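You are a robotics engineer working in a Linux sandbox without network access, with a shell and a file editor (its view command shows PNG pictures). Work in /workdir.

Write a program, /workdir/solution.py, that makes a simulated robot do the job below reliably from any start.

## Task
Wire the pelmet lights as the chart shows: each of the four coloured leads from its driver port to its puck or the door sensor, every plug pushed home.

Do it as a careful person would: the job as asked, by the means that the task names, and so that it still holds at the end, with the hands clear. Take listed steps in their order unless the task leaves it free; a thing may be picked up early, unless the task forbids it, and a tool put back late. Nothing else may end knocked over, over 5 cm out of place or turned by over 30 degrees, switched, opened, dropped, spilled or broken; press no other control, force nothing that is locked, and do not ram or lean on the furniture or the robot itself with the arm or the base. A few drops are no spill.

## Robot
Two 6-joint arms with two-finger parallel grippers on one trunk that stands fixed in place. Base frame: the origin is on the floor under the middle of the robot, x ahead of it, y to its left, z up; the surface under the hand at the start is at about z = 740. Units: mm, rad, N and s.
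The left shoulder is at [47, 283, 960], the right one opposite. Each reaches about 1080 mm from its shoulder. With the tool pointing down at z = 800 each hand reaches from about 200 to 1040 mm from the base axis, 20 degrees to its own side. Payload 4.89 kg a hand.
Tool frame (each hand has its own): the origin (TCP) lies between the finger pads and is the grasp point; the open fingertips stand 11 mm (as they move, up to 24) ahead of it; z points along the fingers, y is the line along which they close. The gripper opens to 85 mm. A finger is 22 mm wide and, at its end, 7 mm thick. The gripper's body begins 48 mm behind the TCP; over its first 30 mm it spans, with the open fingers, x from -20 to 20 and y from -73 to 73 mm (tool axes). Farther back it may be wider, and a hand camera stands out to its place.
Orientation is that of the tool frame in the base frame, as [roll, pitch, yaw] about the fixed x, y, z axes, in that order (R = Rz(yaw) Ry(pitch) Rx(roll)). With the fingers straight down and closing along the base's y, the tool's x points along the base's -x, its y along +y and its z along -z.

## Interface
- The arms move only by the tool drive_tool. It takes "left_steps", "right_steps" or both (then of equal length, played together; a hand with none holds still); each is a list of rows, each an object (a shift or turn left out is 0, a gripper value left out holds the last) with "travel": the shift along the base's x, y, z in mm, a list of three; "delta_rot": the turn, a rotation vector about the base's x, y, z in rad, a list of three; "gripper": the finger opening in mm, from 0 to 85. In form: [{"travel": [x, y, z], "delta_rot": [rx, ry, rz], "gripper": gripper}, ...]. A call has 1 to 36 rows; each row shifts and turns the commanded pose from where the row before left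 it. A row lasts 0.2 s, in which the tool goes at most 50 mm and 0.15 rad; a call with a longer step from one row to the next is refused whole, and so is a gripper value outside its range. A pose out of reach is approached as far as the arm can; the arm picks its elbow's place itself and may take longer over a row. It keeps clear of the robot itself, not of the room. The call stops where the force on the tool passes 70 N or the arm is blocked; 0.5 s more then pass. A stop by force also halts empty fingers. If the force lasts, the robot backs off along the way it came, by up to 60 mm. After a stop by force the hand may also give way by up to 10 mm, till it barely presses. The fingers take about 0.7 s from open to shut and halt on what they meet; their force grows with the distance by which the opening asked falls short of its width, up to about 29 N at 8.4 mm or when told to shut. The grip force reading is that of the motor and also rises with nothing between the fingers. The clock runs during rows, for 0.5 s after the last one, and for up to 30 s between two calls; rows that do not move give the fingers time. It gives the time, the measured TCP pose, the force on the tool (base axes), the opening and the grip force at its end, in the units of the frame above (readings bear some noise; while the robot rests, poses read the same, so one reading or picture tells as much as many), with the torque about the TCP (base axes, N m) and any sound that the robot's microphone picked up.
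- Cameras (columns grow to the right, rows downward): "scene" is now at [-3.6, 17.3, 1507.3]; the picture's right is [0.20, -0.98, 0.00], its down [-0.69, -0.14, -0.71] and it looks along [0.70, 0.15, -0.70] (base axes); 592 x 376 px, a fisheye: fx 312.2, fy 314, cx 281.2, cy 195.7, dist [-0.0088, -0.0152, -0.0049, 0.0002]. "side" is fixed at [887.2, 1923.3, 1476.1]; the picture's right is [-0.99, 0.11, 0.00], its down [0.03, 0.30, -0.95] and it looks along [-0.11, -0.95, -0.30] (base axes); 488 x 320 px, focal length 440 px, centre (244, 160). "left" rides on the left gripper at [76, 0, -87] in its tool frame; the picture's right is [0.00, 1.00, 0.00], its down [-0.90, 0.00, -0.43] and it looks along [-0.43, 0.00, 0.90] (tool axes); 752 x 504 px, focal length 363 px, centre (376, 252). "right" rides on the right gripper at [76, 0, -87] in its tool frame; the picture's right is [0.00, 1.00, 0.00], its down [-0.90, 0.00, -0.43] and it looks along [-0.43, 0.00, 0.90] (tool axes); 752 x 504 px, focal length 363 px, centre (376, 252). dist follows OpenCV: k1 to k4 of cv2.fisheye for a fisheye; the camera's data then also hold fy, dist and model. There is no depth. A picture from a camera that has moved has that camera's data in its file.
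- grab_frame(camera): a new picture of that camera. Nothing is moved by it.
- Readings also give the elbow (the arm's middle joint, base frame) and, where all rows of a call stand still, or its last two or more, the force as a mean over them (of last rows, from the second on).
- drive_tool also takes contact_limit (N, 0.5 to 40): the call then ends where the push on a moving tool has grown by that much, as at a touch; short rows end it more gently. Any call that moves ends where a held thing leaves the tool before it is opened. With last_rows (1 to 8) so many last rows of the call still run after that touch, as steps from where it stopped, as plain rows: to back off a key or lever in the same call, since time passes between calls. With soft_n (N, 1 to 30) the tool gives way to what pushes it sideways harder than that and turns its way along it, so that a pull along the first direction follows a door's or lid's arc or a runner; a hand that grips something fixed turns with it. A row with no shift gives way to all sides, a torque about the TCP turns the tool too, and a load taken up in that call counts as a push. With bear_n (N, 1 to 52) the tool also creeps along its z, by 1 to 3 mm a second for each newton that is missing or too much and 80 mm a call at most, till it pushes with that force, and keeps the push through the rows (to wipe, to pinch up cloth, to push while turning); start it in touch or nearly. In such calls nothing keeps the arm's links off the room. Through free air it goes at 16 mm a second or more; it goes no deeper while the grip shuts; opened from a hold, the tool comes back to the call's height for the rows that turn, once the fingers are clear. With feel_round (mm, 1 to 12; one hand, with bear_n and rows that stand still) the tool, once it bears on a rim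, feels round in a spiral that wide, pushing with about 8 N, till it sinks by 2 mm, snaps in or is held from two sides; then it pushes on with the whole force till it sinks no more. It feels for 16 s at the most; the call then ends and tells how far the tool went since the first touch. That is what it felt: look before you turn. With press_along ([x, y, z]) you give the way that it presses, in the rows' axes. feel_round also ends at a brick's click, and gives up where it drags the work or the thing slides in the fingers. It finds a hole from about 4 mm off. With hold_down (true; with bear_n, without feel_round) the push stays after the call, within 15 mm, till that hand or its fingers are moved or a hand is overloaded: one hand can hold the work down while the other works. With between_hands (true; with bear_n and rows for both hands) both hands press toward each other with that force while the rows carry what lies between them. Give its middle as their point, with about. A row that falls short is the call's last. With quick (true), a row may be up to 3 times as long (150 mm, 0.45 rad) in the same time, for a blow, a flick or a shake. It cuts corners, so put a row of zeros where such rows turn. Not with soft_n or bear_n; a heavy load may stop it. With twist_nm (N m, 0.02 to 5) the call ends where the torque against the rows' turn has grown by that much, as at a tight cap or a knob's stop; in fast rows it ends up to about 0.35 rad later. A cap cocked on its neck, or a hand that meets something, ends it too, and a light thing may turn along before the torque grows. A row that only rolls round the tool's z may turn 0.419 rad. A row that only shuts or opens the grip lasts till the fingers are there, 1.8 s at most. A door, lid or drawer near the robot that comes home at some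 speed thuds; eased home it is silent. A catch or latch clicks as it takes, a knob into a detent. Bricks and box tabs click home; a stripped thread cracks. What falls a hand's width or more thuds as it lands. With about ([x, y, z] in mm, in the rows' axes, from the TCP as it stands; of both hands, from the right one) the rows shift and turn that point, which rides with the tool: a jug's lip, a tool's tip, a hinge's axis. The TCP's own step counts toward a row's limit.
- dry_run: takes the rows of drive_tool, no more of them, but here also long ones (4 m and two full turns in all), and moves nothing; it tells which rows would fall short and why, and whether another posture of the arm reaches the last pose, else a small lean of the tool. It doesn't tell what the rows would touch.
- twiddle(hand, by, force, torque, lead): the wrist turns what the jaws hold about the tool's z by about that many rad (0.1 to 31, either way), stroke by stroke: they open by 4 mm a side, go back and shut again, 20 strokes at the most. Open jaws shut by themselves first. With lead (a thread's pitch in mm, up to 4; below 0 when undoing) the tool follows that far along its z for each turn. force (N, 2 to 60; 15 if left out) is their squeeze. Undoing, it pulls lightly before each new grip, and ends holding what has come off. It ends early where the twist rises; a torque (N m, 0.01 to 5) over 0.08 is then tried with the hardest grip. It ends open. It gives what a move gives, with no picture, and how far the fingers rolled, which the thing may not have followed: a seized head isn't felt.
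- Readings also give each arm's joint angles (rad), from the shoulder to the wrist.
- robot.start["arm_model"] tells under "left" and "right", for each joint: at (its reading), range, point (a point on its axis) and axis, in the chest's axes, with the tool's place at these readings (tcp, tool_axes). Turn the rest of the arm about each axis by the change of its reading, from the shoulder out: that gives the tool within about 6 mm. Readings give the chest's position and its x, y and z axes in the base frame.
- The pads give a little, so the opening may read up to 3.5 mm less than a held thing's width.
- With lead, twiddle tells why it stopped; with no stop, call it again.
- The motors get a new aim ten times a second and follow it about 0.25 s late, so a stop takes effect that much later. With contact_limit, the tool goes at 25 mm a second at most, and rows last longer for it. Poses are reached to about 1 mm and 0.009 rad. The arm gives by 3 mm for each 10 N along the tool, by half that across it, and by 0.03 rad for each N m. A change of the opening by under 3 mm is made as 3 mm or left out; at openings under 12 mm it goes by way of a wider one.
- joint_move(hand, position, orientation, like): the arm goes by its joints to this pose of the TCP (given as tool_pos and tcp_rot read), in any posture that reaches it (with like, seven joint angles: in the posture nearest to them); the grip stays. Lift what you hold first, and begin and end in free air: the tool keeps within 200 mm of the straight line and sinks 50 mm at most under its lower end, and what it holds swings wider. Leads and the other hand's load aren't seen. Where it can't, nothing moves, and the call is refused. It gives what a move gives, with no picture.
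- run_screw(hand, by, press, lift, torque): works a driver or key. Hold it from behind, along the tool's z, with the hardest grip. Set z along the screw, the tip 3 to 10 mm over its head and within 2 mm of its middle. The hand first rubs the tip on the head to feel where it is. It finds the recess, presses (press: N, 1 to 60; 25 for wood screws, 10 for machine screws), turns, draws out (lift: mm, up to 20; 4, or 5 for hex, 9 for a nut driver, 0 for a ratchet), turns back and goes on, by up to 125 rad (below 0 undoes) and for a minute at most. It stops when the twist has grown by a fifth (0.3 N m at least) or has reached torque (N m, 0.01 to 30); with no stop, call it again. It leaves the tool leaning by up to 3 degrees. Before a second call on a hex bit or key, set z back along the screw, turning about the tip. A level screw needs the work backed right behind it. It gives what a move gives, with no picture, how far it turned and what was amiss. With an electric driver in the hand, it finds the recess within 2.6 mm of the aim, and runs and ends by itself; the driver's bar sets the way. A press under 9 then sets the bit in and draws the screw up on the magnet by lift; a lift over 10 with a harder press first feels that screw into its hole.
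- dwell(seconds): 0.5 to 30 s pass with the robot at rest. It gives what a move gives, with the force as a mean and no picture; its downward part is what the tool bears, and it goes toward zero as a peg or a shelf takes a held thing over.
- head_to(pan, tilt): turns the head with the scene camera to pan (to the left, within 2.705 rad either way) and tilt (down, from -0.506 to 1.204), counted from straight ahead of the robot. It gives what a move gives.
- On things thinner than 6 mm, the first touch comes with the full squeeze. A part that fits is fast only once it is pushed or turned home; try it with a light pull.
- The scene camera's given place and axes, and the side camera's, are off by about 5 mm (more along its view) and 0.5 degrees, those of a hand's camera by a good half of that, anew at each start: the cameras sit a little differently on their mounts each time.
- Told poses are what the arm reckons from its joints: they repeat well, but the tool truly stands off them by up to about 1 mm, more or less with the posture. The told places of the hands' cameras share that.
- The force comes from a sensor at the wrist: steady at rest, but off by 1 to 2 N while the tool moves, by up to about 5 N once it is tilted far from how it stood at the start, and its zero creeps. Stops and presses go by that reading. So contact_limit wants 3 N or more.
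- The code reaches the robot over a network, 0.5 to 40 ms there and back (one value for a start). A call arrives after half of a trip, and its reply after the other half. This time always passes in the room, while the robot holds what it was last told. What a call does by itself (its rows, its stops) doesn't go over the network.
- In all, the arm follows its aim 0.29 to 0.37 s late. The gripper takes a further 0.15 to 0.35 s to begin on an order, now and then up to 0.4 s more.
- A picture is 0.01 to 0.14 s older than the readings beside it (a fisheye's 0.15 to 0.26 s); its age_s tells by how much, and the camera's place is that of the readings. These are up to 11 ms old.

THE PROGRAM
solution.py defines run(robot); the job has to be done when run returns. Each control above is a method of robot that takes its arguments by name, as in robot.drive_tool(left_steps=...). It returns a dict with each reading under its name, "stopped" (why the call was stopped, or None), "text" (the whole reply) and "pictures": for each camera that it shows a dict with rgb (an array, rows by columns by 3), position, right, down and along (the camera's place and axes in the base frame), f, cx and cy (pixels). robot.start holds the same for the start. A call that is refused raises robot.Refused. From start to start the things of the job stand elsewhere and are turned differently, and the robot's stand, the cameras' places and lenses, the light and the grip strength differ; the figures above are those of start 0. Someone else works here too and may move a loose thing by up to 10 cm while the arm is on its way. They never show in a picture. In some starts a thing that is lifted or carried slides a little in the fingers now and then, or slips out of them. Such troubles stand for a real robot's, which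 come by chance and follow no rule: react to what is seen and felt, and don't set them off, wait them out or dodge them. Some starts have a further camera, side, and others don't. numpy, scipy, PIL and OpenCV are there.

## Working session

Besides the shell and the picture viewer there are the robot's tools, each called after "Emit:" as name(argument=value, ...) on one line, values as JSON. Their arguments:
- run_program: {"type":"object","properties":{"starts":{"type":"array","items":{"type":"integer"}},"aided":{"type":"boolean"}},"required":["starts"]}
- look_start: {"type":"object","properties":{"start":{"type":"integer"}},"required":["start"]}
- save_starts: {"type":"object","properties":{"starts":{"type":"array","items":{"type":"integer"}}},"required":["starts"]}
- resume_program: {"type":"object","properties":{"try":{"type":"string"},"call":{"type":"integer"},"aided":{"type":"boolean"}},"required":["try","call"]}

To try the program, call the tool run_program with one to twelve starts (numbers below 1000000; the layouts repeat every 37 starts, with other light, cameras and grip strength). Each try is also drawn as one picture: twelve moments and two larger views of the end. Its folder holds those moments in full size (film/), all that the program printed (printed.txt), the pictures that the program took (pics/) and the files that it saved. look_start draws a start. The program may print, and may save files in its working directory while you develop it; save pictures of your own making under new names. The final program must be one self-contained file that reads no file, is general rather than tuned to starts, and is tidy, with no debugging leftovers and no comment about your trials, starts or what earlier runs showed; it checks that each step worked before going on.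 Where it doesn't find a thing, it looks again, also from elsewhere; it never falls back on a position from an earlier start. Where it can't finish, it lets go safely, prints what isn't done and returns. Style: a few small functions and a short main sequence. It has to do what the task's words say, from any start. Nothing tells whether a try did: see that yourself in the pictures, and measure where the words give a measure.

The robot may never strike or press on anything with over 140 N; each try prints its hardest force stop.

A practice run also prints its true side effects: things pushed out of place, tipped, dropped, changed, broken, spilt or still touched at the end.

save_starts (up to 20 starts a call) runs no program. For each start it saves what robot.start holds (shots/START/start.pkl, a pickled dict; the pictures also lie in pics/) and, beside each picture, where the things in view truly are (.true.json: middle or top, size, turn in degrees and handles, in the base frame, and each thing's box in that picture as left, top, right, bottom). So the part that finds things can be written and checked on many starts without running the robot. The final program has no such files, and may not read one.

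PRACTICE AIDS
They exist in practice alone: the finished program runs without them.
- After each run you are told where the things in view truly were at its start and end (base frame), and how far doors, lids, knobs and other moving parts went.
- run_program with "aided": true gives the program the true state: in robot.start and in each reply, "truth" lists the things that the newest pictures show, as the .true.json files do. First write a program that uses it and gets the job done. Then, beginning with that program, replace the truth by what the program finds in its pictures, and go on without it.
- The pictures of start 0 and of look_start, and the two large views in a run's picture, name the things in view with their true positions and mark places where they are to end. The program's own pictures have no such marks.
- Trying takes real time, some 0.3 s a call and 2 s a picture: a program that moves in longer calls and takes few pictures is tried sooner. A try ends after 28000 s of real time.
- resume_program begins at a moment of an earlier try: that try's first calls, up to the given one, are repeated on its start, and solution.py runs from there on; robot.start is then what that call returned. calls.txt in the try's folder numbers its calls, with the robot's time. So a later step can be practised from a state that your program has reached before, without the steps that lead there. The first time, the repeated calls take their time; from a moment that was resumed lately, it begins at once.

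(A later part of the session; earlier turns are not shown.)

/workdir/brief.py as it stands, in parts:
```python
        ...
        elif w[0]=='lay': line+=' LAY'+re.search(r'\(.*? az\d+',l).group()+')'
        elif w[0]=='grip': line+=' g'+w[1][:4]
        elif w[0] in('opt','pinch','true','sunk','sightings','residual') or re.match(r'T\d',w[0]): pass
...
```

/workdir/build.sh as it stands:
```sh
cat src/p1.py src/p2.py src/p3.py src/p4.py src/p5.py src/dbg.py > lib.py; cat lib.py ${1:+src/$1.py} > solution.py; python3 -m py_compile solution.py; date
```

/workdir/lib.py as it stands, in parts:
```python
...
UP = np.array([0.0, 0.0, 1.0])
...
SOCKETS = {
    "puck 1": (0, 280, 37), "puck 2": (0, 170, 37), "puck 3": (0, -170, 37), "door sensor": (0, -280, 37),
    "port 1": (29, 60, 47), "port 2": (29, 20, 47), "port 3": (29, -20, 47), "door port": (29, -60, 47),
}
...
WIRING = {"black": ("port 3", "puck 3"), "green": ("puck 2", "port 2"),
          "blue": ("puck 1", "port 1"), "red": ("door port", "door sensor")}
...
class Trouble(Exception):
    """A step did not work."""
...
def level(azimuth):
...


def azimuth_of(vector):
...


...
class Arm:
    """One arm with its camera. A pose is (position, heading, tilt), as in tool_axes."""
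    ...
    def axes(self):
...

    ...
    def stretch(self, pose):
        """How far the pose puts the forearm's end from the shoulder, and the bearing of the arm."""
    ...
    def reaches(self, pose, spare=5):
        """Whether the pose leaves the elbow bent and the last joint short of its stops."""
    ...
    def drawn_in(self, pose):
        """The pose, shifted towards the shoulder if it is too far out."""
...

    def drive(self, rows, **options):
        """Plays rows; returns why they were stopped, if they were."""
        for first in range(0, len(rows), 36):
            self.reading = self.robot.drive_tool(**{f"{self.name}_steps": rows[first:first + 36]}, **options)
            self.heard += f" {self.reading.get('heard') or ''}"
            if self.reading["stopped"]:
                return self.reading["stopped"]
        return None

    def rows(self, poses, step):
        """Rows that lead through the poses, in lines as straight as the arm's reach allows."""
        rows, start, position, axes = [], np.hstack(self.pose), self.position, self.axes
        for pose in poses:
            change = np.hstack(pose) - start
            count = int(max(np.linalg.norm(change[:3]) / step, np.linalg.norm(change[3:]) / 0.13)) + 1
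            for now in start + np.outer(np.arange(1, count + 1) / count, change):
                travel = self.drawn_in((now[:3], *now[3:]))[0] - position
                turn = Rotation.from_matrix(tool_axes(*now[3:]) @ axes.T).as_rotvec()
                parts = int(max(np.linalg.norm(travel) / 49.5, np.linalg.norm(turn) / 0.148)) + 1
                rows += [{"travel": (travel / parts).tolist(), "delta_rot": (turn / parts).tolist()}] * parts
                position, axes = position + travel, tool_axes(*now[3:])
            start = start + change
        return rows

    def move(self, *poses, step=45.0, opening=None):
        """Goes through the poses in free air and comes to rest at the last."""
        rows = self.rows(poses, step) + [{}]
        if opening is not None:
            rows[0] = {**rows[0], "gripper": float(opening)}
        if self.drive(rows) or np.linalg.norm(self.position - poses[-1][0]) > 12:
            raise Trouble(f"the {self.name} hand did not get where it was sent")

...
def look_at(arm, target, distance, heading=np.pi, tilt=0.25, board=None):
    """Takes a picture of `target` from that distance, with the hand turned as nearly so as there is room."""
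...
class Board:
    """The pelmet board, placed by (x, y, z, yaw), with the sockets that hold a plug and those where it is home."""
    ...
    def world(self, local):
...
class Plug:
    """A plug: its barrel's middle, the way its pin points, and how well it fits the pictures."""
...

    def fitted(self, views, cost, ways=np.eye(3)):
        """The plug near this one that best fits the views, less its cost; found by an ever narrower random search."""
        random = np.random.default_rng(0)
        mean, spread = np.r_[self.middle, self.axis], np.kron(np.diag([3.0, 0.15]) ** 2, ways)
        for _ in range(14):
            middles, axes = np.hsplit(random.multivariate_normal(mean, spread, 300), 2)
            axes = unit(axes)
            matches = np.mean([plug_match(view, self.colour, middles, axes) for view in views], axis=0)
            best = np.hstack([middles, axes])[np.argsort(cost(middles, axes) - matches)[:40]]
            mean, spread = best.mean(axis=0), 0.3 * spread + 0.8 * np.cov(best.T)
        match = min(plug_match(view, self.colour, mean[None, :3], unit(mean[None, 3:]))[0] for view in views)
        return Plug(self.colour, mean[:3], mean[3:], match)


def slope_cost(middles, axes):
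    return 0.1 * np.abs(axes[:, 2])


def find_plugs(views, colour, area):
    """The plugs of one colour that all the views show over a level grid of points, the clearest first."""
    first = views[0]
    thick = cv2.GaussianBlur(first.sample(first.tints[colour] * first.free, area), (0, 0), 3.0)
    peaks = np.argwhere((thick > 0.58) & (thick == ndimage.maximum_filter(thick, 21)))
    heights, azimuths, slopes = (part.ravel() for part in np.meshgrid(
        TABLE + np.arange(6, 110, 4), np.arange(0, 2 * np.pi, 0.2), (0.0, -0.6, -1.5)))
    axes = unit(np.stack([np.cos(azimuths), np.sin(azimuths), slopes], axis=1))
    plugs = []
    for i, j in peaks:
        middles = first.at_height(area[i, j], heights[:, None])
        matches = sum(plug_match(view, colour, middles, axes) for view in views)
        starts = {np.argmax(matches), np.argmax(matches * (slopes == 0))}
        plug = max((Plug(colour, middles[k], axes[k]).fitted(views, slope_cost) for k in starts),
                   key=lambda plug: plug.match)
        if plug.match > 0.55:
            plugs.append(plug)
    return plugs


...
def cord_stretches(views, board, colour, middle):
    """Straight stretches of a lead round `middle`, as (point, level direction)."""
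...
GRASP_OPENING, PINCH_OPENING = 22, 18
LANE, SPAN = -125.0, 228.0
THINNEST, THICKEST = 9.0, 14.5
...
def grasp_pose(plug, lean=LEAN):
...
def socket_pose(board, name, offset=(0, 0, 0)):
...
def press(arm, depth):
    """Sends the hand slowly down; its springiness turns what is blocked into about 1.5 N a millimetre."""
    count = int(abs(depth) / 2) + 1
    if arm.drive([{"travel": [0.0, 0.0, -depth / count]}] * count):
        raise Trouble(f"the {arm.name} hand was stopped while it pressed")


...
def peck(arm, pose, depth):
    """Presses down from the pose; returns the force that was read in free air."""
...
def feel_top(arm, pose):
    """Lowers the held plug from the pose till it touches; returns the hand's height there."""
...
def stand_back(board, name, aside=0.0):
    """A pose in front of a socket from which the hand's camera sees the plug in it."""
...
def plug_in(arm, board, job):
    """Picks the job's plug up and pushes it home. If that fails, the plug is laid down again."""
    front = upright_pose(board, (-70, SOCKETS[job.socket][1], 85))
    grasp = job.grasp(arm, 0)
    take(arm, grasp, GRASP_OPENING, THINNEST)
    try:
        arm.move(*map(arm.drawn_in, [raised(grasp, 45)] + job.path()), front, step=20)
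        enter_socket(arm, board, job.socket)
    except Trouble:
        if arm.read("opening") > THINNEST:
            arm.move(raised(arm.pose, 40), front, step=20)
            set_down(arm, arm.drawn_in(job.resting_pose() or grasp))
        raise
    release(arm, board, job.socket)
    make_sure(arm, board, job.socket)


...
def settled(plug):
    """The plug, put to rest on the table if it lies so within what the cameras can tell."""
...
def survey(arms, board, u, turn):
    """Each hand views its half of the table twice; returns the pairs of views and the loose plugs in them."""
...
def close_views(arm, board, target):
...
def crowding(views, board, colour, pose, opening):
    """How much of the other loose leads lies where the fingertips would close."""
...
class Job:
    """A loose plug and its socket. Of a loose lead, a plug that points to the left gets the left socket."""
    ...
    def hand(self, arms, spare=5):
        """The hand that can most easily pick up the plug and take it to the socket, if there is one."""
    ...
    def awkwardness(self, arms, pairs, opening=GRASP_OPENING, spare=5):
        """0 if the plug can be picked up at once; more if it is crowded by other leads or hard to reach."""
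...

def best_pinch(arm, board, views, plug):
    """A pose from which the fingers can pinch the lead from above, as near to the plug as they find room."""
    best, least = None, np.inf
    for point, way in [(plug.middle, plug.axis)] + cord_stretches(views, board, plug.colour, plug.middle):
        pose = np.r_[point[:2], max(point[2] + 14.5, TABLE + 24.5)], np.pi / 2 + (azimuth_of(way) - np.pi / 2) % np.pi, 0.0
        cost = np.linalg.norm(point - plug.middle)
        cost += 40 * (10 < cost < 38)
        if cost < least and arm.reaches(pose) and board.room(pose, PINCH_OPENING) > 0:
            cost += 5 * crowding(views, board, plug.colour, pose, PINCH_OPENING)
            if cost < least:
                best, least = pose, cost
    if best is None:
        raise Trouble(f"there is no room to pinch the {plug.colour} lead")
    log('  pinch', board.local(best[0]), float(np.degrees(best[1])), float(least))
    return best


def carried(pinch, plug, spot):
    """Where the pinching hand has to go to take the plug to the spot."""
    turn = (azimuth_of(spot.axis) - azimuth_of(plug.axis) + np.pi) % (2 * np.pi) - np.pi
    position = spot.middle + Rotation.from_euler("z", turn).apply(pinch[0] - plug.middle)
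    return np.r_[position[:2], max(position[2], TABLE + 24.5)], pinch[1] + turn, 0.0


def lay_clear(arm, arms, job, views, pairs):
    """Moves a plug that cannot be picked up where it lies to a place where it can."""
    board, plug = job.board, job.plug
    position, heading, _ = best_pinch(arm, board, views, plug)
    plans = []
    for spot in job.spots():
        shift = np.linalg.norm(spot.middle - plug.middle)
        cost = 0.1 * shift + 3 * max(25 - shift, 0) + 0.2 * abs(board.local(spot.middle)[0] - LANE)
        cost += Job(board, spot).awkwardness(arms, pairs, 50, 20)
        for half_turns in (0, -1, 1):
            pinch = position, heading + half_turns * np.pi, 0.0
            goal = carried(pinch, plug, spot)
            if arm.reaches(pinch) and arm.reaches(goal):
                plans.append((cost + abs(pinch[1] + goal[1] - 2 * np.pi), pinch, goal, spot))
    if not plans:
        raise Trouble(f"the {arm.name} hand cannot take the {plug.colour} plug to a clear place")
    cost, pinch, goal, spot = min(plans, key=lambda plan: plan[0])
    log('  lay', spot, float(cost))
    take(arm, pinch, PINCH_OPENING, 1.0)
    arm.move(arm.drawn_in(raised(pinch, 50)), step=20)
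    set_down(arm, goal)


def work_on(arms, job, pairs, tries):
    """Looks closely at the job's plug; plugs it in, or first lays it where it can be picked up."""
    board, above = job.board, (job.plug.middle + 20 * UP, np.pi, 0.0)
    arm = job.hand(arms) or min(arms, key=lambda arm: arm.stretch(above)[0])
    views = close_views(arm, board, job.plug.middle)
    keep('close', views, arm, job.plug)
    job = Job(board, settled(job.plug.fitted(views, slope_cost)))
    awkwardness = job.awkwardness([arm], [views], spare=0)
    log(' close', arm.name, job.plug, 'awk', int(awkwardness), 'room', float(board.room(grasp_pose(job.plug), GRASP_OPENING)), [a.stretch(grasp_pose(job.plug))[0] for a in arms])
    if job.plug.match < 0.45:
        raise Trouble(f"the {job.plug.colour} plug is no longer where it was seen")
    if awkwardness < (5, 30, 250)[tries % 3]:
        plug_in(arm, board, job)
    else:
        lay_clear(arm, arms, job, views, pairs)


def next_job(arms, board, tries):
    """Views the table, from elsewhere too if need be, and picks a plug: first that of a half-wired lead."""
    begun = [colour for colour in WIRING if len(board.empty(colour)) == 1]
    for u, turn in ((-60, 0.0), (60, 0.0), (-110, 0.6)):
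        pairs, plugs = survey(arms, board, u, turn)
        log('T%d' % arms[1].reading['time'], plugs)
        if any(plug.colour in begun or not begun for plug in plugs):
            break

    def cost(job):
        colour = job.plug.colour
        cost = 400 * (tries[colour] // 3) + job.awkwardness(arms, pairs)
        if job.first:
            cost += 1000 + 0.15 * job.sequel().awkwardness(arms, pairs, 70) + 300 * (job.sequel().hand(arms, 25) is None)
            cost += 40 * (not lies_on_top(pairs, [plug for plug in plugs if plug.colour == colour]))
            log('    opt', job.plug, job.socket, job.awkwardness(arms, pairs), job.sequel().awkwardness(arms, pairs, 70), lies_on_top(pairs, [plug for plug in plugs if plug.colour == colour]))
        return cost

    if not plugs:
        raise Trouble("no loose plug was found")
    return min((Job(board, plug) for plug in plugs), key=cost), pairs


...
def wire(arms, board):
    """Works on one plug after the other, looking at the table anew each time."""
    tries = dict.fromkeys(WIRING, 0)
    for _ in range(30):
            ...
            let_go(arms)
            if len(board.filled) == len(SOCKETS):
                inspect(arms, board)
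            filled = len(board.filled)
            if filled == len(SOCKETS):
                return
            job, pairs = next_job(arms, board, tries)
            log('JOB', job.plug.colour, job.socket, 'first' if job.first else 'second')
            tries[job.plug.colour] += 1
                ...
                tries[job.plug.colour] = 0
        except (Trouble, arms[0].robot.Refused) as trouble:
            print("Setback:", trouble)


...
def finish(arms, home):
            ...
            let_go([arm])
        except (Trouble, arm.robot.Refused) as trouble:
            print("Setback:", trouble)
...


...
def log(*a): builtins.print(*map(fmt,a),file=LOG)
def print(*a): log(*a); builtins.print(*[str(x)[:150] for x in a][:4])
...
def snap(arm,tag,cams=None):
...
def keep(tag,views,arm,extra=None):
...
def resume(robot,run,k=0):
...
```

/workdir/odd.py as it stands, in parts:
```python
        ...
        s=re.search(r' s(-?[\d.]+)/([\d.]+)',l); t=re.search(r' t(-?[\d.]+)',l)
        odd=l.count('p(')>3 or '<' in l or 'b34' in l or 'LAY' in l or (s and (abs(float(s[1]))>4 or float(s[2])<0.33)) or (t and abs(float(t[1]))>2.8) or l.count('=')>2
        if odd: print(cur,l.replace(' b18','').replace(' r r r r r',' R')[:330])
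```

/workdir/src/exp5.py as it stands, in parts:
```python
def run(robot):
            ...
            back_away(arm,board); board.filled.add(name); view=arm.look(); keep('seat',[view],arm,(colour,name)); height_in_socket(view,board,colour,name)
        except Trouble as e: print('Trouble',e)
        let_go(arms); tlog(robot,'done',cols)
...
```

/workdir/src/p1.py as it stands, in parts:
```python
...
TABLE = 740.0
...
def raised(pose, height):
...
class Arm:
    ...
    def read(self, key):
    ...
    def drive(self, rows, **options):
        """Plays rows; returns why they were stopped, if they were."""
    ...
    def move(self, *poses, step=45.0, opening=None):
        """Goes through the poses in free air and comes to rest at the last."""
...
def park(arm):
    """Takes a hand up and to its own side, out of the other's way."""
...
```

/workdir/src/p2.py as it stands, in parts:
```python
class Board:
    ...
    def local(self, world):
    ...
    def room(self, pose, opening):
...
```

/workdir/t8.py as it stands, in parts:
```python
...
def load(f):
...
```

```bash
cd /workdir && python3 brief.py 025 | awk '/== 025_start76/,/== 025_start78/' | head -12 | cut -c1-200; grep -m3 -B3 -A3 'JOB blue' runs/025_start76/log.txt | cut -c1-220 | head -16; python3 brief.py 025 | awk '/== 025_start85/,/== 025_start87/' | cut -c1-330; grep -E 'pinch|MOVE' runs/025_start85/log.txt | cut -c1-600; grep -h sightings runs/025*/log.txt | tr '\n' ' '; grep -h residual runs/025*/log.txt | tr '\n' ' '; grep -h sunk runs/025*/log.txt | grep False | awk '{print $2}' | sort -n | tr '\n' ' '
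```

```text
== 025_start76

red door sensor 1st: r(-120.1,-357.2,6.3 az260 p0 m0.99) awk0 g12.4 <INJECT drop at [-125. -200.  228.] row 34/56> <Setback: the red plug slipped out of the fingers>
black port 3 1st: l(-160.2,282.5,6.3 az88 p0 m0.93) awk0 g12.4 <INJECT drop at [-131.  172.  185.] row 14/67> <Setback: the black plug slipped out of the fingers>
red door port 1st: r(-70.3,-30.0,6.3 az116 p0 m0.97) awk0 g12.1 <INJECT drop at [-124. -208.  306.] row 22/54> <Setback: the red plug slipped out of the fingers>
black port 3 1st: l(-127.2,221.9,6.3 az112 p0 m0.93) awk0 g12.4 t1.1 p(0,0)-2.3 b18 r r r r r =1.25/0.83 COLLAR7.1 b24! =0.25/0.95
black puck 3 2nd: r(-89.0,-211.4,6.3 az235 p0 m0.87) awk0 g12.4 t-0.3 p(0,0)-3.4 b18 b18! =1.00/0.89
green port 2 1st: r(-68.3,50.5,6.3 az266 p0 m0.94) awk0 g12.4 t-0.3 p(0,0)-3.0 b18 b18! =1.50/0.91
green puck 2 2nd: l(-88.0,194.5,6.3 az127 p0 m0.94) awk0 g12.4 t0.8 p(0,0)-3.1 b18 b18! =0.00/0.93
blue puck 1 1st: r(-29.7,6.8,6.3 az86 p0 m0.91) awk300 <Setback: there is no room to pinch the blue lead>
blue puck 1 1st: r(-29.7,6.9,6.3 az86 p0 m0.92) awk300 <Setback: there is no room to pinch the blue lead>
blue puck 1 1st: r(-30.0,6.9,6.3 az86 p0 m0.91) awk300 <Setback: there is no room to pinch the blue lead>
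T549 [blue(-28.5,5.3,6.3 az86 p0 m0.93) blue(-40.2,-329.2,6.3 az271 p0 m0.93)]
opt blue(-28.5,5.3,6.3 az86 p0 m0.93) puck 1 300 0.00 True
opt blue(-40.2,-329.2,6.3 az271 p0 m0.93) port 1 300 0.00 True
JOB blue puck 1 first
close right blue(-29.7,6.8,6.3 az86 p0 m0.91) awk 300 room -29.12 [802.37 603.11]
Setback: there is no room to pinch the blue lead
T576 [blue(-28.8,5.4,6.3 az86 p0 m0.96) blue(-40.6,-329.0,6.3 az271 p0 m0.91)]
opt blue(-28.8,5.4,6.3 az86 p0 m0.96) puck 1 300 0.00 True
opt blue(-40.6,-329.0,6.3 az271 p0 m0.91) port 1 300 0.00 True
JOB blue puck 1 first
close right blue(-29.7,6.9,6.3 az86 p0 m0.92) awk 300 room -29.12 [800.74 601.68]
Setback: there is no room to pinch the blue lead
T603 [blue(-29.0,4.7,6.3 az86 p0 m0.94) blue(-40.6,-329.3,6.3 az271 p0 m0.91)]
opt blue(-29.0,4.7,6.3 az86 p0 m0.94) puck 1 300 0.00 True
opt blue(-40.6,-329.3,6.3 az271 p0 m0.91) port 1 300 0.00 True
JOB blue puck 1 first
== 025_start85

black puck 3 1st: r(-160.7,12.0,5.3 az273 p0 m0.88) awk0 g12.4 t-1.4 p(0,0)-2.3 b18 b18 r r r r r =1.00/0.94 COLLAR6.7 b24! =-0.50/0.92
black port 3 2nd: r(-80.3,36.9,5.3 az118 p0 m0.82) awk0 g12.4 <INJECT drop at [-77.  21.  77.] row 5/19> <Setback: the black plug slipped out of the fingers>
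black port 3 2nd: r(-79.1,22.5,9.3 az138 p-17 m0.79) awk0 g12.4 t1.1 p(0,0)-2.9 b18 b18! =-0.75/0.90
red door sensor 1st: r(17.2,-442.3,5.3 az289 p0 m0.95) awk0 g12.4 t-2.5 p(0,0)-4.9 b18 b18 b18! =-0.75/0.86
red door port 2nd: r(-149.7,-82.8,5.3 az149 p0 m0.90) awk0 g12.4 t1.2 p(0,0)-4.7 b18 b18! =-0.50/0.85
blue port 1 1st: r(-17.6,-362.3,5.3 az291 p0 m0.80) awk300 LAY(-120.0,-382.3,5.3 az270) g0.00 <Setback: the grip missed>
green port 2 1st: l(-39.4,72.3,5.3 az272 p0 m0.80) awk300 LAY(-120.0,52.3,5.3 az270) g0.00 <Setback: the grip missed>
green port 2 1st: l(-40.7,72.8,5.3 az271 p0 m0.81) awk300 LAY(-120.0,52.8,5.3 az270) g0.00 <Setback: the grip missed>
blue port 1 1st: r(-17.3,-363.7,5.3 az295 p0 m0.83) awk300 LAY(-120.0,-383.7,5.3 az270) <Setback: the fingers came down on something>
blue port 1 1st: r(-17.1,-363.9,5.3 az294 p0 m0.82) awk300 LAY(-120.0,-383.9,5.3 az270) g9.70 <MOVE FAILED right from [ 853.9 -423.   772.5    2.1    0. ] via [[ 853.3 -423.3  820.9    2.1    0. ]] [True] at [ 852.6 -422.7  799.1    2.1    0. ] [-0.2  0.9  0.   1.1  2.1  1.6  0.9] [-0.2  0.1 -1> <Setback: the right hand did not 
green port 2 1st: l(-43.0,72.7,5.3 az268 p0 m0.80) awk300 LAY(-120.0,52.7,5.3 az270) g12.4
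green port 2 1st: r(-118.4,52.4,5.3 az270 p0 m0.88) awk0 g12.4 t-1.1 p(0,0)-2.2 b18 b18 r r r! =0.50/0.85
green puck 2 2nd: l(-82.2,203.3,5.3 az124 p0 m0.83) awk0 g12.0 t-0.8 p(0,0)-2.9 b18 b18 r r r r r =3.00/0.87 COLLAR6.7 b24! =0.50/0.87
blue puck 1 1st: r(-112.2,-43.5,5.3 az101 p0 m0.75) awk300 LAY(-140.0,36.5,5.3 az90) g12.4
blue puck 1 1st: l(-139.9,39.7,5.3 az90 p0 m0.87) awk0 g12.4 <INJECT drop at [-124.  -26.  304.] row 28/63> <Setback: the blue plug slipped out of the fingers>
blue puck 1 1st: l(-138.1,-73.9,11.4 az116 p-25 m0.80) awk0 g12.4 t-1.6 p(0,0)-2.8 b18 r r r r r =1.25/0.83 COLLAR5.7 b24! =0.50/0.83
blue port 1 2nd: l(-80.7,172.6,7.6 az252 p14 m0.77) awk3 g12.4 t-0.2 p(0,0)0.0 p(2,0)-0.1 p(-2,0)0.1 p(4,0)-0.2 p(-4,0)-0.3 p(6,0)-0.1 p(-6,0)-2.1 b18 b18 r r r r! =-0.50/0.76 =0.25/0.81 =-0.25/0.83 =-0.50/0.74 =1.25/0.90 =0.25/0.88 =-0.50/0.92 =-0.25/0.73 =-1.00/0.79 <8 of 8 plugs are home.>
== 025_start87
pinch [ -21.3 -363.7   31.1] 119.43 51.98
pinch [-46.1  74.7  33.1] 261.63 55.06
pinch [-46.9  75.6  31.8] 263.26 53.78
pinch [ -21.5 -358.8   25.1] 110.18 8.36
pinch [ -21.4 -363.6   30.3] 120.41 51.30
MOVE FAILED right from [ 853.9 -423.   772.5    2.1    0. ] via [[ 853.3 -423.3  820.9    2.1    0. ]] [True] at [ 852.6 -422.7  799.1    2.1    0. ] [-0.2  0.9  0.   1.1  2.1  1.6  0.9] [-0.2  0.1 -1.1] stopped in row 2 (right hand): the held thing left the tool; the commanded pose is now the measured one []
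pinch [-43.   72.7  23.8] 268.44 0.00
pinch [-112.2  -43.5   23.8] 101.35 0.00
sightings [28 29] sightings [27 29] sightings [28 29] sightings [27 30] sightings [28 30] sightings [27 29] sightings [29 29] sightings [31 27] sightings [29 29] sightings [29 27] residual 0.27 residual 0.24 residual 0.22 residual 0.29 residual 0.19 residual 0.43 residual 0.29 residual 0.24 residual 0.48 residual 0.58 -11.40 -11.00 -10.90 -10.00 -10.00 -7.80 -7.60 -7.50 -7.40 -7.20 -7.10 -7.10 -7.10 -6.90 -6.30 -6.30 -6.30 -6.10 -6.10 -6.10 -6.00 -5.80 -5.40 -5.10 
```

```bash
cd /workdir && grep -n '^T' runs/025_start76/log.txt | sed -n 7,9p | cut -c1-30; awk '$0 ~ /5(3[0-9]|4[0-9]|50)\.[0-9]/' runs/025_start76/calls.txt | cut -c1-110 | head -20; cat src/exp4.py | head -12; ls runs/025_start76/k*close* | head -12 | tail -5
```

```text
101:T488 [green(-87.8,194.5,6.
114:T549 [blue(-28.5,5.3,6.3 a
120:T576 [blue(-28.8,5.4,6.3 a
288 530.8 s drive_tool
289 530.8 s grab_frame
290 534.6 s drive_tool
291 537.6 s drive_tool
292 537.7 s grab_frame
293 539.4 s drive_tool
294 539.4 s grab_frame
295 542.3 s drive_tool
296 545.0 s drive_tool
297 545.0 s grab_frame
298 546.7 s drive_tool
299 546.7 s grab_frame
300 549.0 s drive_tool
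def run(robot):
    arms,board=resume(robot,'016_start72',25); arm,R=arms; S=board.socket('port 2')
    def side(tag):
        v=R.look(); keep(tag,[v],R)
    look_at(R,S+20*UP,230,np.pi+1.25,-0.85); side('a')
    seat=upright_pose(board,SOCKETS['port 2'])
    def step(d,r=0.0):
        arm.heard=''; arm.drive([{'travel':list(map(float,d)),'delta_rot':(r*board.axes[:,1]).tolist()}],about=(S-arm.position).tolist()); log(d,r,arm.position-seat[0],arm.read('ft_force')-f0,arm.read('torque')*1000,arm.heard)
        return 'snap' in arm.heard
    arm.move((seat[0]+board.axes@(-40,0,15),*seat[1:]),opening=22)
    for mode in (MODE,):
        arm.move(raised(seat,4.5) if mode=='barrel' else upright_pose(board,np.add(SOCKETS['port 2'],(9,0,26))),step=10)
runs/025_start76/k036_close.pkl
runs/025_start76/k039_close.pkl
runs/025_start76/k042_close.pkl
runs/025_start76/k045_close.pkl
runs/025_start76/k048_close.pkl
```

```bash
cd /workdir && cat > src/exp7.py <<'E'

def rake(arm, board, plug, behind, depth):
    point = plug.middle - behind * plug.axis
    poses = [(point + board.axes @ (-back, 0, 24.5 + 10), np.pi + board.yaw, 0.0) for back in range(0, 13, 2)]
    pose = next(p for p in poses if board.room(raised(p, -12), 0) > 0)
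    arm.move(raised(pose, 150), opening=0)
    arm.move(raised(pose, 20))
    top = feel_top(arm, pose)
    log('top', float(top - TABLE - 24.5), board.local(pose[0]))
    peck(arm, raised(pose, top + 3 - pose[0][2]), depth)
    log('f', arm.read('ft_force'))
    arm.drive([{"travel": (board.axes @ (-4, 0, 0)).tolist()}] * 15)
    log('f', arm.read('ft_force'), board.local(arm.position))
    snap(arm,'raked')
    press(arm, -10)
    arm.move(raised(arm.pose, 150))
def run(robot):
    arms,board=resume(robot,'025_start76',47); arm=arms[1]
    def seen():
        pairs,plugs=survey(arms,board,-60,0.0); log(plugs); return sorted([p for p in plugs if p.colour=='blue'],key=lambda p:-board.local(p.middle)[0])
    for k in range(3):
        plug=seen()[0]
        rake(arm,board,plug,BEHIND,7); park(arm)
    seen()
BEHIND=0
E
sh build.sh exp7
```

```text
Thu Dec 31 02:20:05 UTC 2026
```

Emit:
resume_program(try="runs/025_start76", call=300, aided=true)

```text
start 76: the program ran to its end; ended at 683 s after 81 calls; force stops 0; side effects: loom red flex a on the floor; loom red flex b on the floor; picture: runs/026_start76/film.png
truly, at the start (base frame, mm): blue lighting lead middle [733.0, -220.0, 743.0]; blue lead plug middle [745.0, -54.0, 746.0], turned -2.0 degrees; blue lead plug middle [727.0, -386.0, 746.0], turned 177.0 degrees; green lighting lead middle [722.0, 157.0, 743.0]; green lead plug middle [707.0, -9.0, 746.0], turned 176.0 degrees; green lead plug middle [729.0, 322.0, 746.0], turned -4.0 degrees; black lighting lead middle [617.0, 57.0, 743.0]; black lead plug middle [612.0, -109.0, 746.0], turned 180.0 degrees; black lead plug middle [614.0, 223.0, 746.0], turned 0.0 degrees; red lighting lead middle [686.0, -254.0, 743.0];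 red lead plug middle [712.0, -87.0, 746.0], turned -10.0 degrees; red lead plug middle [653.0, -419.0, 746.0], turned 170.0 degrees
truly, at the end (base frame, mm): blue lighting lead middle [732.0, -223.0, 743.0]; blue lead plug middle [744.0, -56.0, 746.0], turned -4.0 degrees; blue lead plug middle [733.0, -389.0, 746.0], turned -179.0 degrees; green lighting lead middle [830.0, 21.0, 835.0]; green lead plug middle [803.0, -41.0, 801.0], turned 176.0 degrees; green lead plug middle [775.0, 110.0, 790.0], turned -138.0 degrees; black lighting lead middle [828.0, -148.0, 836.0]; black lead plug middle [773.0, -230.0, 791.0], turned -38.0 degrees; black lead plug middle [803.0, -80.0, 800.0], turned -6.0 degrees; red lighting lead middle [476.0, -383.0, 7.0]; red lead plug middle [610.0, -356.0, 6.0], turned -17.0 degrees; red lead plug middle [367.0, -302.0, 7.0], turned 163.0 degrees
```

```bash
cd /workdir && cat runs/026_start76/log.txt | cut -c1-200; python3 - <<'E'
import cv2,glob,numpy as np
fs=sorted(glob.glob('/workdir/runs/026_start76/s*raked*.jpg'))
print(fs)
if fs: cv2.imwrite('/workdir/viz/a.png',np.hstack([cv2.imread(f)[130:504,150:600] for f in fs]))
E
```

```text
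[blue(-29.1,4.7,6.3 az86 p0 m0.95) blue(-40.3,-329.4,6.3 az271 p0 m0.92)]
top 10.20 6.40
top 12.20 [-35.1   4.7  40.8]
f [-1.6 -1.6  7.7]
f [-0.1  0.5 -0.3] [-95.5   4.5  33.3]
[blue(-29.8,3.5,6.3 az85 p0 m0.93) blue(-39.2,-328.3,6.3 az271 p0 m0.92)]
top 10.20 10.70
top 12.20 [-35.8   3.5  40.8]
f [-0.7 -1.   8.1]
f [-0.7 -0.5  0. ] [-96.2   3.7  32.9]
[blue(-29.9,3.5,6.3 az84 p0 m0.93) blue(-40.1,-328.7,6.3 az271 p0 m0.91)]
top 9.90 11.90
top 11.90 [-35.9   3.5  40.8]
f [-0.1 -1.1  8.8]
f [-0.8  0.2 -0.2] [-95.8   3.4  32.2]
[blue(-30.2,2.7,6.3 az86 p0 m0.93) blue(-40.4,-329.3,6.3 az271 p0 m0.90)]
['/workdir/runs/026_start76/s003_raked_right.jpg', '/workdir/runs/026_start76/s006_raked_right.jpg', '/workdir/runs/026_start76/s009_raked_right.jpg']
```

View /workdir/viz/a.png

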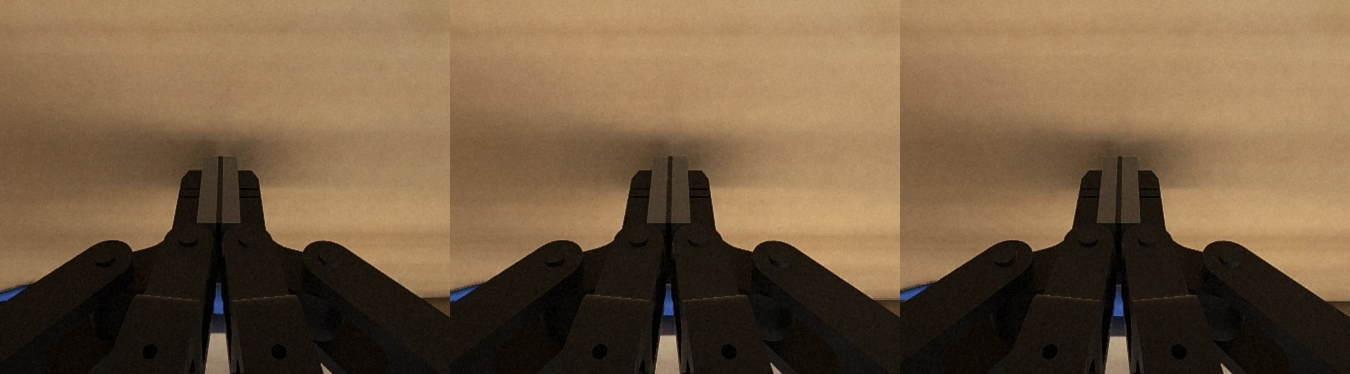

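```bash
cd /workdir && sed -i 's/^BEHIND=0/BEHIND=50/; s/board.room(raised(p, -12), 0)/board.room(raised(p, -15), 0)/' src/exp7.py && sh build.sh exp7
```

```text
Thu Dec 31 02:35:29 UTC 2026
```

Emit:
resume_program(try="runs/025_start76", call=300)

```text
start 76: the program ran to its end; ended at 690 s after 89 calls; force stops 0; side effects: loom red flex a on the floor; loom red flex b on the floor; picture: runs/027_start76/film.png
truly, at the start (base frame, mm): blue lighting lead middle [733.0, -220.0, 743.0]; blue lead plug middle [745.0, -54.0, 746.0], turned -2.0 degrees; blue lead plug middle [727.0, -386.0, 746.0], turned 177.0 degrees; green lighting lead middle [722.0, 157.0, 743.0]; green lead plug middle [707.0, -9.0, 746.0], turned 176.0 degrees; green lead plug middle [729.0, 322.0, 746.0], turned -4.0 degrees; black lighting lead middle [617.0, 57.0, 743.0]; black lead plug middle [612.0, -109.0, 746.0], turned 180.0 degrees; black lead plug middle [614.0, 223.0, 746.0], turned 0.0 degrees; red lighting lead middle [686.0, -254.0, 743.0]; red lead plug middle [712.0, -87.0, 746.0], turned -10.0 degrees; red lead plug middle [653.0, -419.0, 746.0], turned 170.0 degrees
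truly, at the end (base frame, mm): blue lighting lead middle [646.0, -223.0, 743.0]; blue lead plug middle [631.0, -55.0, 746.0], turned -3.0 degrees; blue lead plug middle [677.0, -386.0, 746.0], turned -172.0 degrees; green lighting lead middle [830.0, 21.0, 835.0]; green lead plug middle [803.0, -41.0, 801.0], turned 176.0 degrees; green lead plug middle [775.0, 110.0, 790.0], turned -138.0 degrees; black lighting lead middle [828.0, -148.0, 836.0]; black lead plug middle [773.0, -230.0, 791.0], turned -38.0 degrees; black lead plug middle [803.0, -80.0, 800.0], turned -6.0 degrees; red lighting lead middle [476.0, -383.0, 7.0]; red lead plug middle [610.0, -356.0, 6.0], turned -17.0 degrees; red lead plug middle [367.0, -302.0, 7.0], turned 163.0 degrees
```

```bash
cd /workdir && cat runs/027_start76/log.txt | cut -c1-200
```

```text
[blue(-28.8,5.3,6.3 az86 p0 m0.96) blue(-40.6,-329.0,6.3 az271 p0 m0.91)]
top 1.50 7.80
top 3.50 [-36.2 -44.6  40.8]
f [-2.8 -1.2  8.8]
f [3.3 0.3 7.6] [-94.  -45.7  28.1]
[blue(-87.0,2.3,6.3 az91 p0 m0.92) blue(-40.6,-326.3,6.3 az278 p0 m0.92)]
top 0.90 13.10
top 2.90 [ -47.4 -276.8   40.8]
f [-3.6  0.6 10.9]
f [4.  0.5 8.3] [-105.1 -276.9   28.1]
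[blue(-87.0,2.3,6.3 az91 p0 m0.92) blue(-97.2,-325.9,6.3 az279 p0 m0.92)]
top 1.20 7.80
top 3.20 [-86.2 -47.7  40.8]
f [-2.7 -0.7  8.4]
f [4.1 0.  6.6] [-144.   -47.3   27.9]
[blue(-142.9,3.2,6.3 az87 p0 m0.94) blue(-97.2,-326.1,6.3 az278 p0 m0.92)]
```

```bash
cd /workdir && cat > ed.py <<'E'
def sub(path,a,b):
    s=open(path).read(); assert s.count(a)==1,(path,a,s.count(a)); open(path,'w').write(s.replace(a,b))
def swap(path,start,end,new):
    s=open(path).read(); i=s.index(start); j=s.index(end,i) if end else len(s); open(path,'w').write(s[:i]+new+s[j:])
p1,p2,p3,p4,p5=['src/p%d.py'%i for i in range(1,6)]
E
python3 - <<'E'
from ed import *
swap(p1,'    def drive(self','    def rows(self','''    def drive(self, rows, **options):
        """Plays rows, and notes what is heard meanwhile."""
        for first in range(0, len(rows), 36):
            try:
                self.reading = self.robot.drive_tool(**{f"{self.name}_steps": rows[first:first + 36]}, **options)
            except self.robot.Refused as refusal:
                raise Trouble(f"a move of the {self.name} hand was refused: {refusal}")
            self.heard += f" {self.reading.get('heard') or ''}"
            if self.reading["stopped"]:
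                raise Trouble(self.reading["stopped"])

''')
sub(p1,'''        if self.drive(rows) or np.linalg.norm(self.position - poses[-1][0]) > 12:''','''        self.drive(rows)
        if np.linalg.norm(self.position - poses[-1][0]) > 12:''')
sub(p4,'''    if arm.drive([{"travel": [0.0, 0.0, -depth / count]}] * count):
        raise Trouble(f"the {arm.name} hand was stopped while it pressed")
''','''    arm.drive([{"travel": [0.0, 0.0, -depth / count]}] * count)
''')
s=open(p5).read().replace('except (Trouble, arms[0].robot.Refused) as','except Trouble as').replace('except (Trouble, arm.robot.Refused) as','except Trouble as'); open(p5,'w').write(s)
sub(p3,'def fitted(self, views, cost, ways=np.eye(3)):','def fitted(self, views):')
sub(p3,'"""The plug near this one that best fits the views, less its cost; found by an ever narrower random search."""','"""The plug near this one that best fits the views, found by an ever narrower random search."""')
sub(p3,'np.kron(np.diag([3.0, 0.15]) ** 2, ways)','np.diag(np.repeat([3.0, 0.15], 3) ** 2)')
sub(p3,'np.argsort(cost(middles, axes) - matches)','np.argsort(0.1 * np.abs(axes[:, 2]) - matches)')
swap(p3,'def slope_cost','def find_plugs','')
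sub(p3,'''        plug = max((Plug(colour, middles[k], axes[k]).fitted(views, slope_cost) for k in starts),
                   key=lambda plug: plug.match)''','''        plug = max((Plug(colour, middles[k], axes[k]).fitted(views) for k in starts), key=lambda plug: plug.match)''')
swap(p5,'def best_pinch','def carried','''def best_pinch(arm, board, views, plug):
    """A pose from which the fingers can pinch the plug from above, else its cord; None if there is no room."""
    cord = [(point, way) for point, way in cord_stretches(views, board, plug.colour, plug.middle)
            if np.linalg.norm(point - plug.middle) > 38]
    best, least = None, np.inf
    for point, way in [(plug.middle, plug.axis)] + cord:
        heading = np.pi / 2 + (azimuth_of(way) - np.pi / 2) % np.pi
        pose = np.r_[point[:2], max(point[2] + 14.5, PINCH_HEIGHT)], heading, 0.0
        cost = np.linalg.norm(point - plug.middle)
        if cost < least and arm.reaches(pose) and board.room(pose, PINCH_OPENING) > 0:
            cost += 5 * crowding(views, board, plug.colour, pose, PINCH_OPENING)
            if cost < least:
                best, least = pose, cost
    log('  pinch', best and board.local(best[0]), float(least))
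    return best


''')
sub(p5,'max(position[2], TABLE + 24.5)','max(position[2], PINCH_HEIGHT)')
sub(p4,'LANE, SPAN','PINCH_HEIGHT = TABLE + 24.5\nLANE, SPAN')
sub(p5,'''def lay_clear(arm, arms, job, views, pairs):''','''def lay_clear(arm, arms, job, pinch, pairs):''')
sub(p5,'''    board, plug = job.board, job.plug
    position, heading, _ = best_pinch(arm, board, views, plug)
''','''    board, plug, (position, heading, _) = job.board, job.plug, pinch
''')
swap(p5,'def work_on','def next_job','''def rake(arm, board, plug):
    """Draws a lead towards the table's front, with the shut fingertips pressed on its cord."""
    stroke = board.axes[:, 0] * -min(board.local(plug.middle)[0] - LANE + 25, 60)
    for back in range(0, 13, 2):
        start = plug.middle - 50 * level(azimuth_of(plug.axis)) + board.axes @ (-back, 0, 19.5)
        poses = [(start + stroke * part, np.pi + board.yaw, 0.0) for part in np.linspace(0, 1, 5)]
        if all(arm.reaches(pose) and board.room(pose, 0) > 0 for pose in poses):
            log('  RAKE', board.local(start))
            arm.move(arm.drawn_in(raised(poses[0], 200)), opening=0)
            arm.move(raised(poses[0], 35))
            top = feel_top(arm, raised(poses[0], 15))
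            peck(arm, raised(poses[0], top + 3 - start[2]), 7)
            arm.drive([{"travel": (stroke / 15).tolist()}] * 15)
            press(arm, -10)
            return
    raise Trouble(f"there is no room to get at the {plug.colour} lead")


def work_on(arms, job, pairs, tries):
    """Looks closely at the job's plug; plugs it in, or first moves it to where it can be picked up."""
    board, above = job.board, (job.plug.middle + 20 * UP, np.pi, 0.0)
    arm = job.hand(arms) or min(arms, key=lambda arm: arm.stretch(above)[0])
    views = close_views(arm, board, job.plug.middle)
    keep('close', views, arm, job.plug)
    job = Job(board, settled(job.plug.fitted(views)))
    log(' close', arm.name, job.plug, 'awk', int(job.awkwardness([arm], [views], spare=0)), 'room', float(board.room(grasp_pose(job.plug), GRASP_OPENING)), [a.stretch(grasp_pose(job.plug))[0] for a in arms])
    if job.plug.match < 0.45:
        raise Trouble(f"the {job.plug.colour} plug is no longer where it was seen")
    if job.awkwardness([arm], [views], spare=0) < (5, 30, 250)[tries % 3]:
        plug_in(arm, board, job)
        return
    pinch = best_pinch(arm, board, views, job.plug)
    if pinch and tries % 3 < 2:
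        lay_clear(arm, arms, job, pinch, pairs)
    else:
        rake(arm, board, job.plug)


''')
sub(p5,'cost = 400 * (tries[colour] // 3)','cost = 400 * (tries[job.socket] // 3)')
sub(p5,'tries = dict.fromkeys(WIRING, 0)','tries = dict.fromkeys(SOCKETS, 0)')
swap(p5,'''            filled = len(board.filled)
            if filled''','        except Trouble','''            if len(board.filled) == len(SOCKETS):
                return
            job, pairs = next_job(arms, board, tries)
            log('JOB', job.plug.colour, job.socket, 'first' if job.first else 'second')
            tries[job.socket] += 1
            work_on(arms, job, pairs, tries[job.socket] - 1)
''')
E
sed -i "s/elif w\[0\]=='grip'/elif w[0]=='RAKE': line+=' RAKE'\n        elif w[0]=='grip'/" brief.py; sed -i "s/or 'LAY' in l/or 'LAY' in l or 'RAKE' in l/" odd.py
sh build.sh exp6; python3 - <<'E'
from lib import *
import pickle
class R: start=pickle.load(open('shots/0/start.pkl','rb'))
arms=[Arm(R,'left'),Arm(R,'right')]
print(np.unique(np.zeros((0,3))//8,axis=0,return_index=True)[1])
for a in arms: a.move=lambda *p,**k:None; a.look=lambda:None
bad=0
for x in (700,724,874,900):
  for y in (-130,-110,90,110):
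    b=Board((x,y,740,0)); b.filled=set(SOCKETS)
    for a in arms:
      for u,turn in ((-60,0.),(60,0.),(-110,.6)):
        for tilt in (.25,-.15):
          try: look_at(a,b.world((u,250*a.side,6)),380,np.pi+turn*a.side,tilt,b)
          except Trouble: print('survey',x,y,a.name,u,tilt)
      for u in (-190,-60,40,130):
        for v in (-50,200,560):
          try: close_views(a,b,b.world((u,v*a.side,6)))
          except Trouble: print('close',x,y,a.name,u,v)
      try: 
        for n in SOCKETS:
          if SOCKETS[n][1]*a.side>0 and not(a.reaches(socket_pose(b,n)) and a.reaches(raised(stand_back(b,n),120)) and a.reaches(stand_back(b,n,30))): print('sock',x,y,n)
      except Trouble: pass
E
```

```text
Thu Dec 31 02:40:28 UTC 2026
[]
[]
close 874 -130 left 130 -50
close 874 -130 left
close 874 -110 left 130 -50
close 874 -110 left
close 874 90 right 130 -50
close 874 90 right
close 874 110 right 130 -50
close 874 110 right
close 900 -130 left 130 -50
close 900 -130 left
close 900 -110 left 130 -50
close 900 -110 left
close 900 90 right 130 -50
close 900 90 right
close 900 110 right 130 -50
close 900 110 right
```

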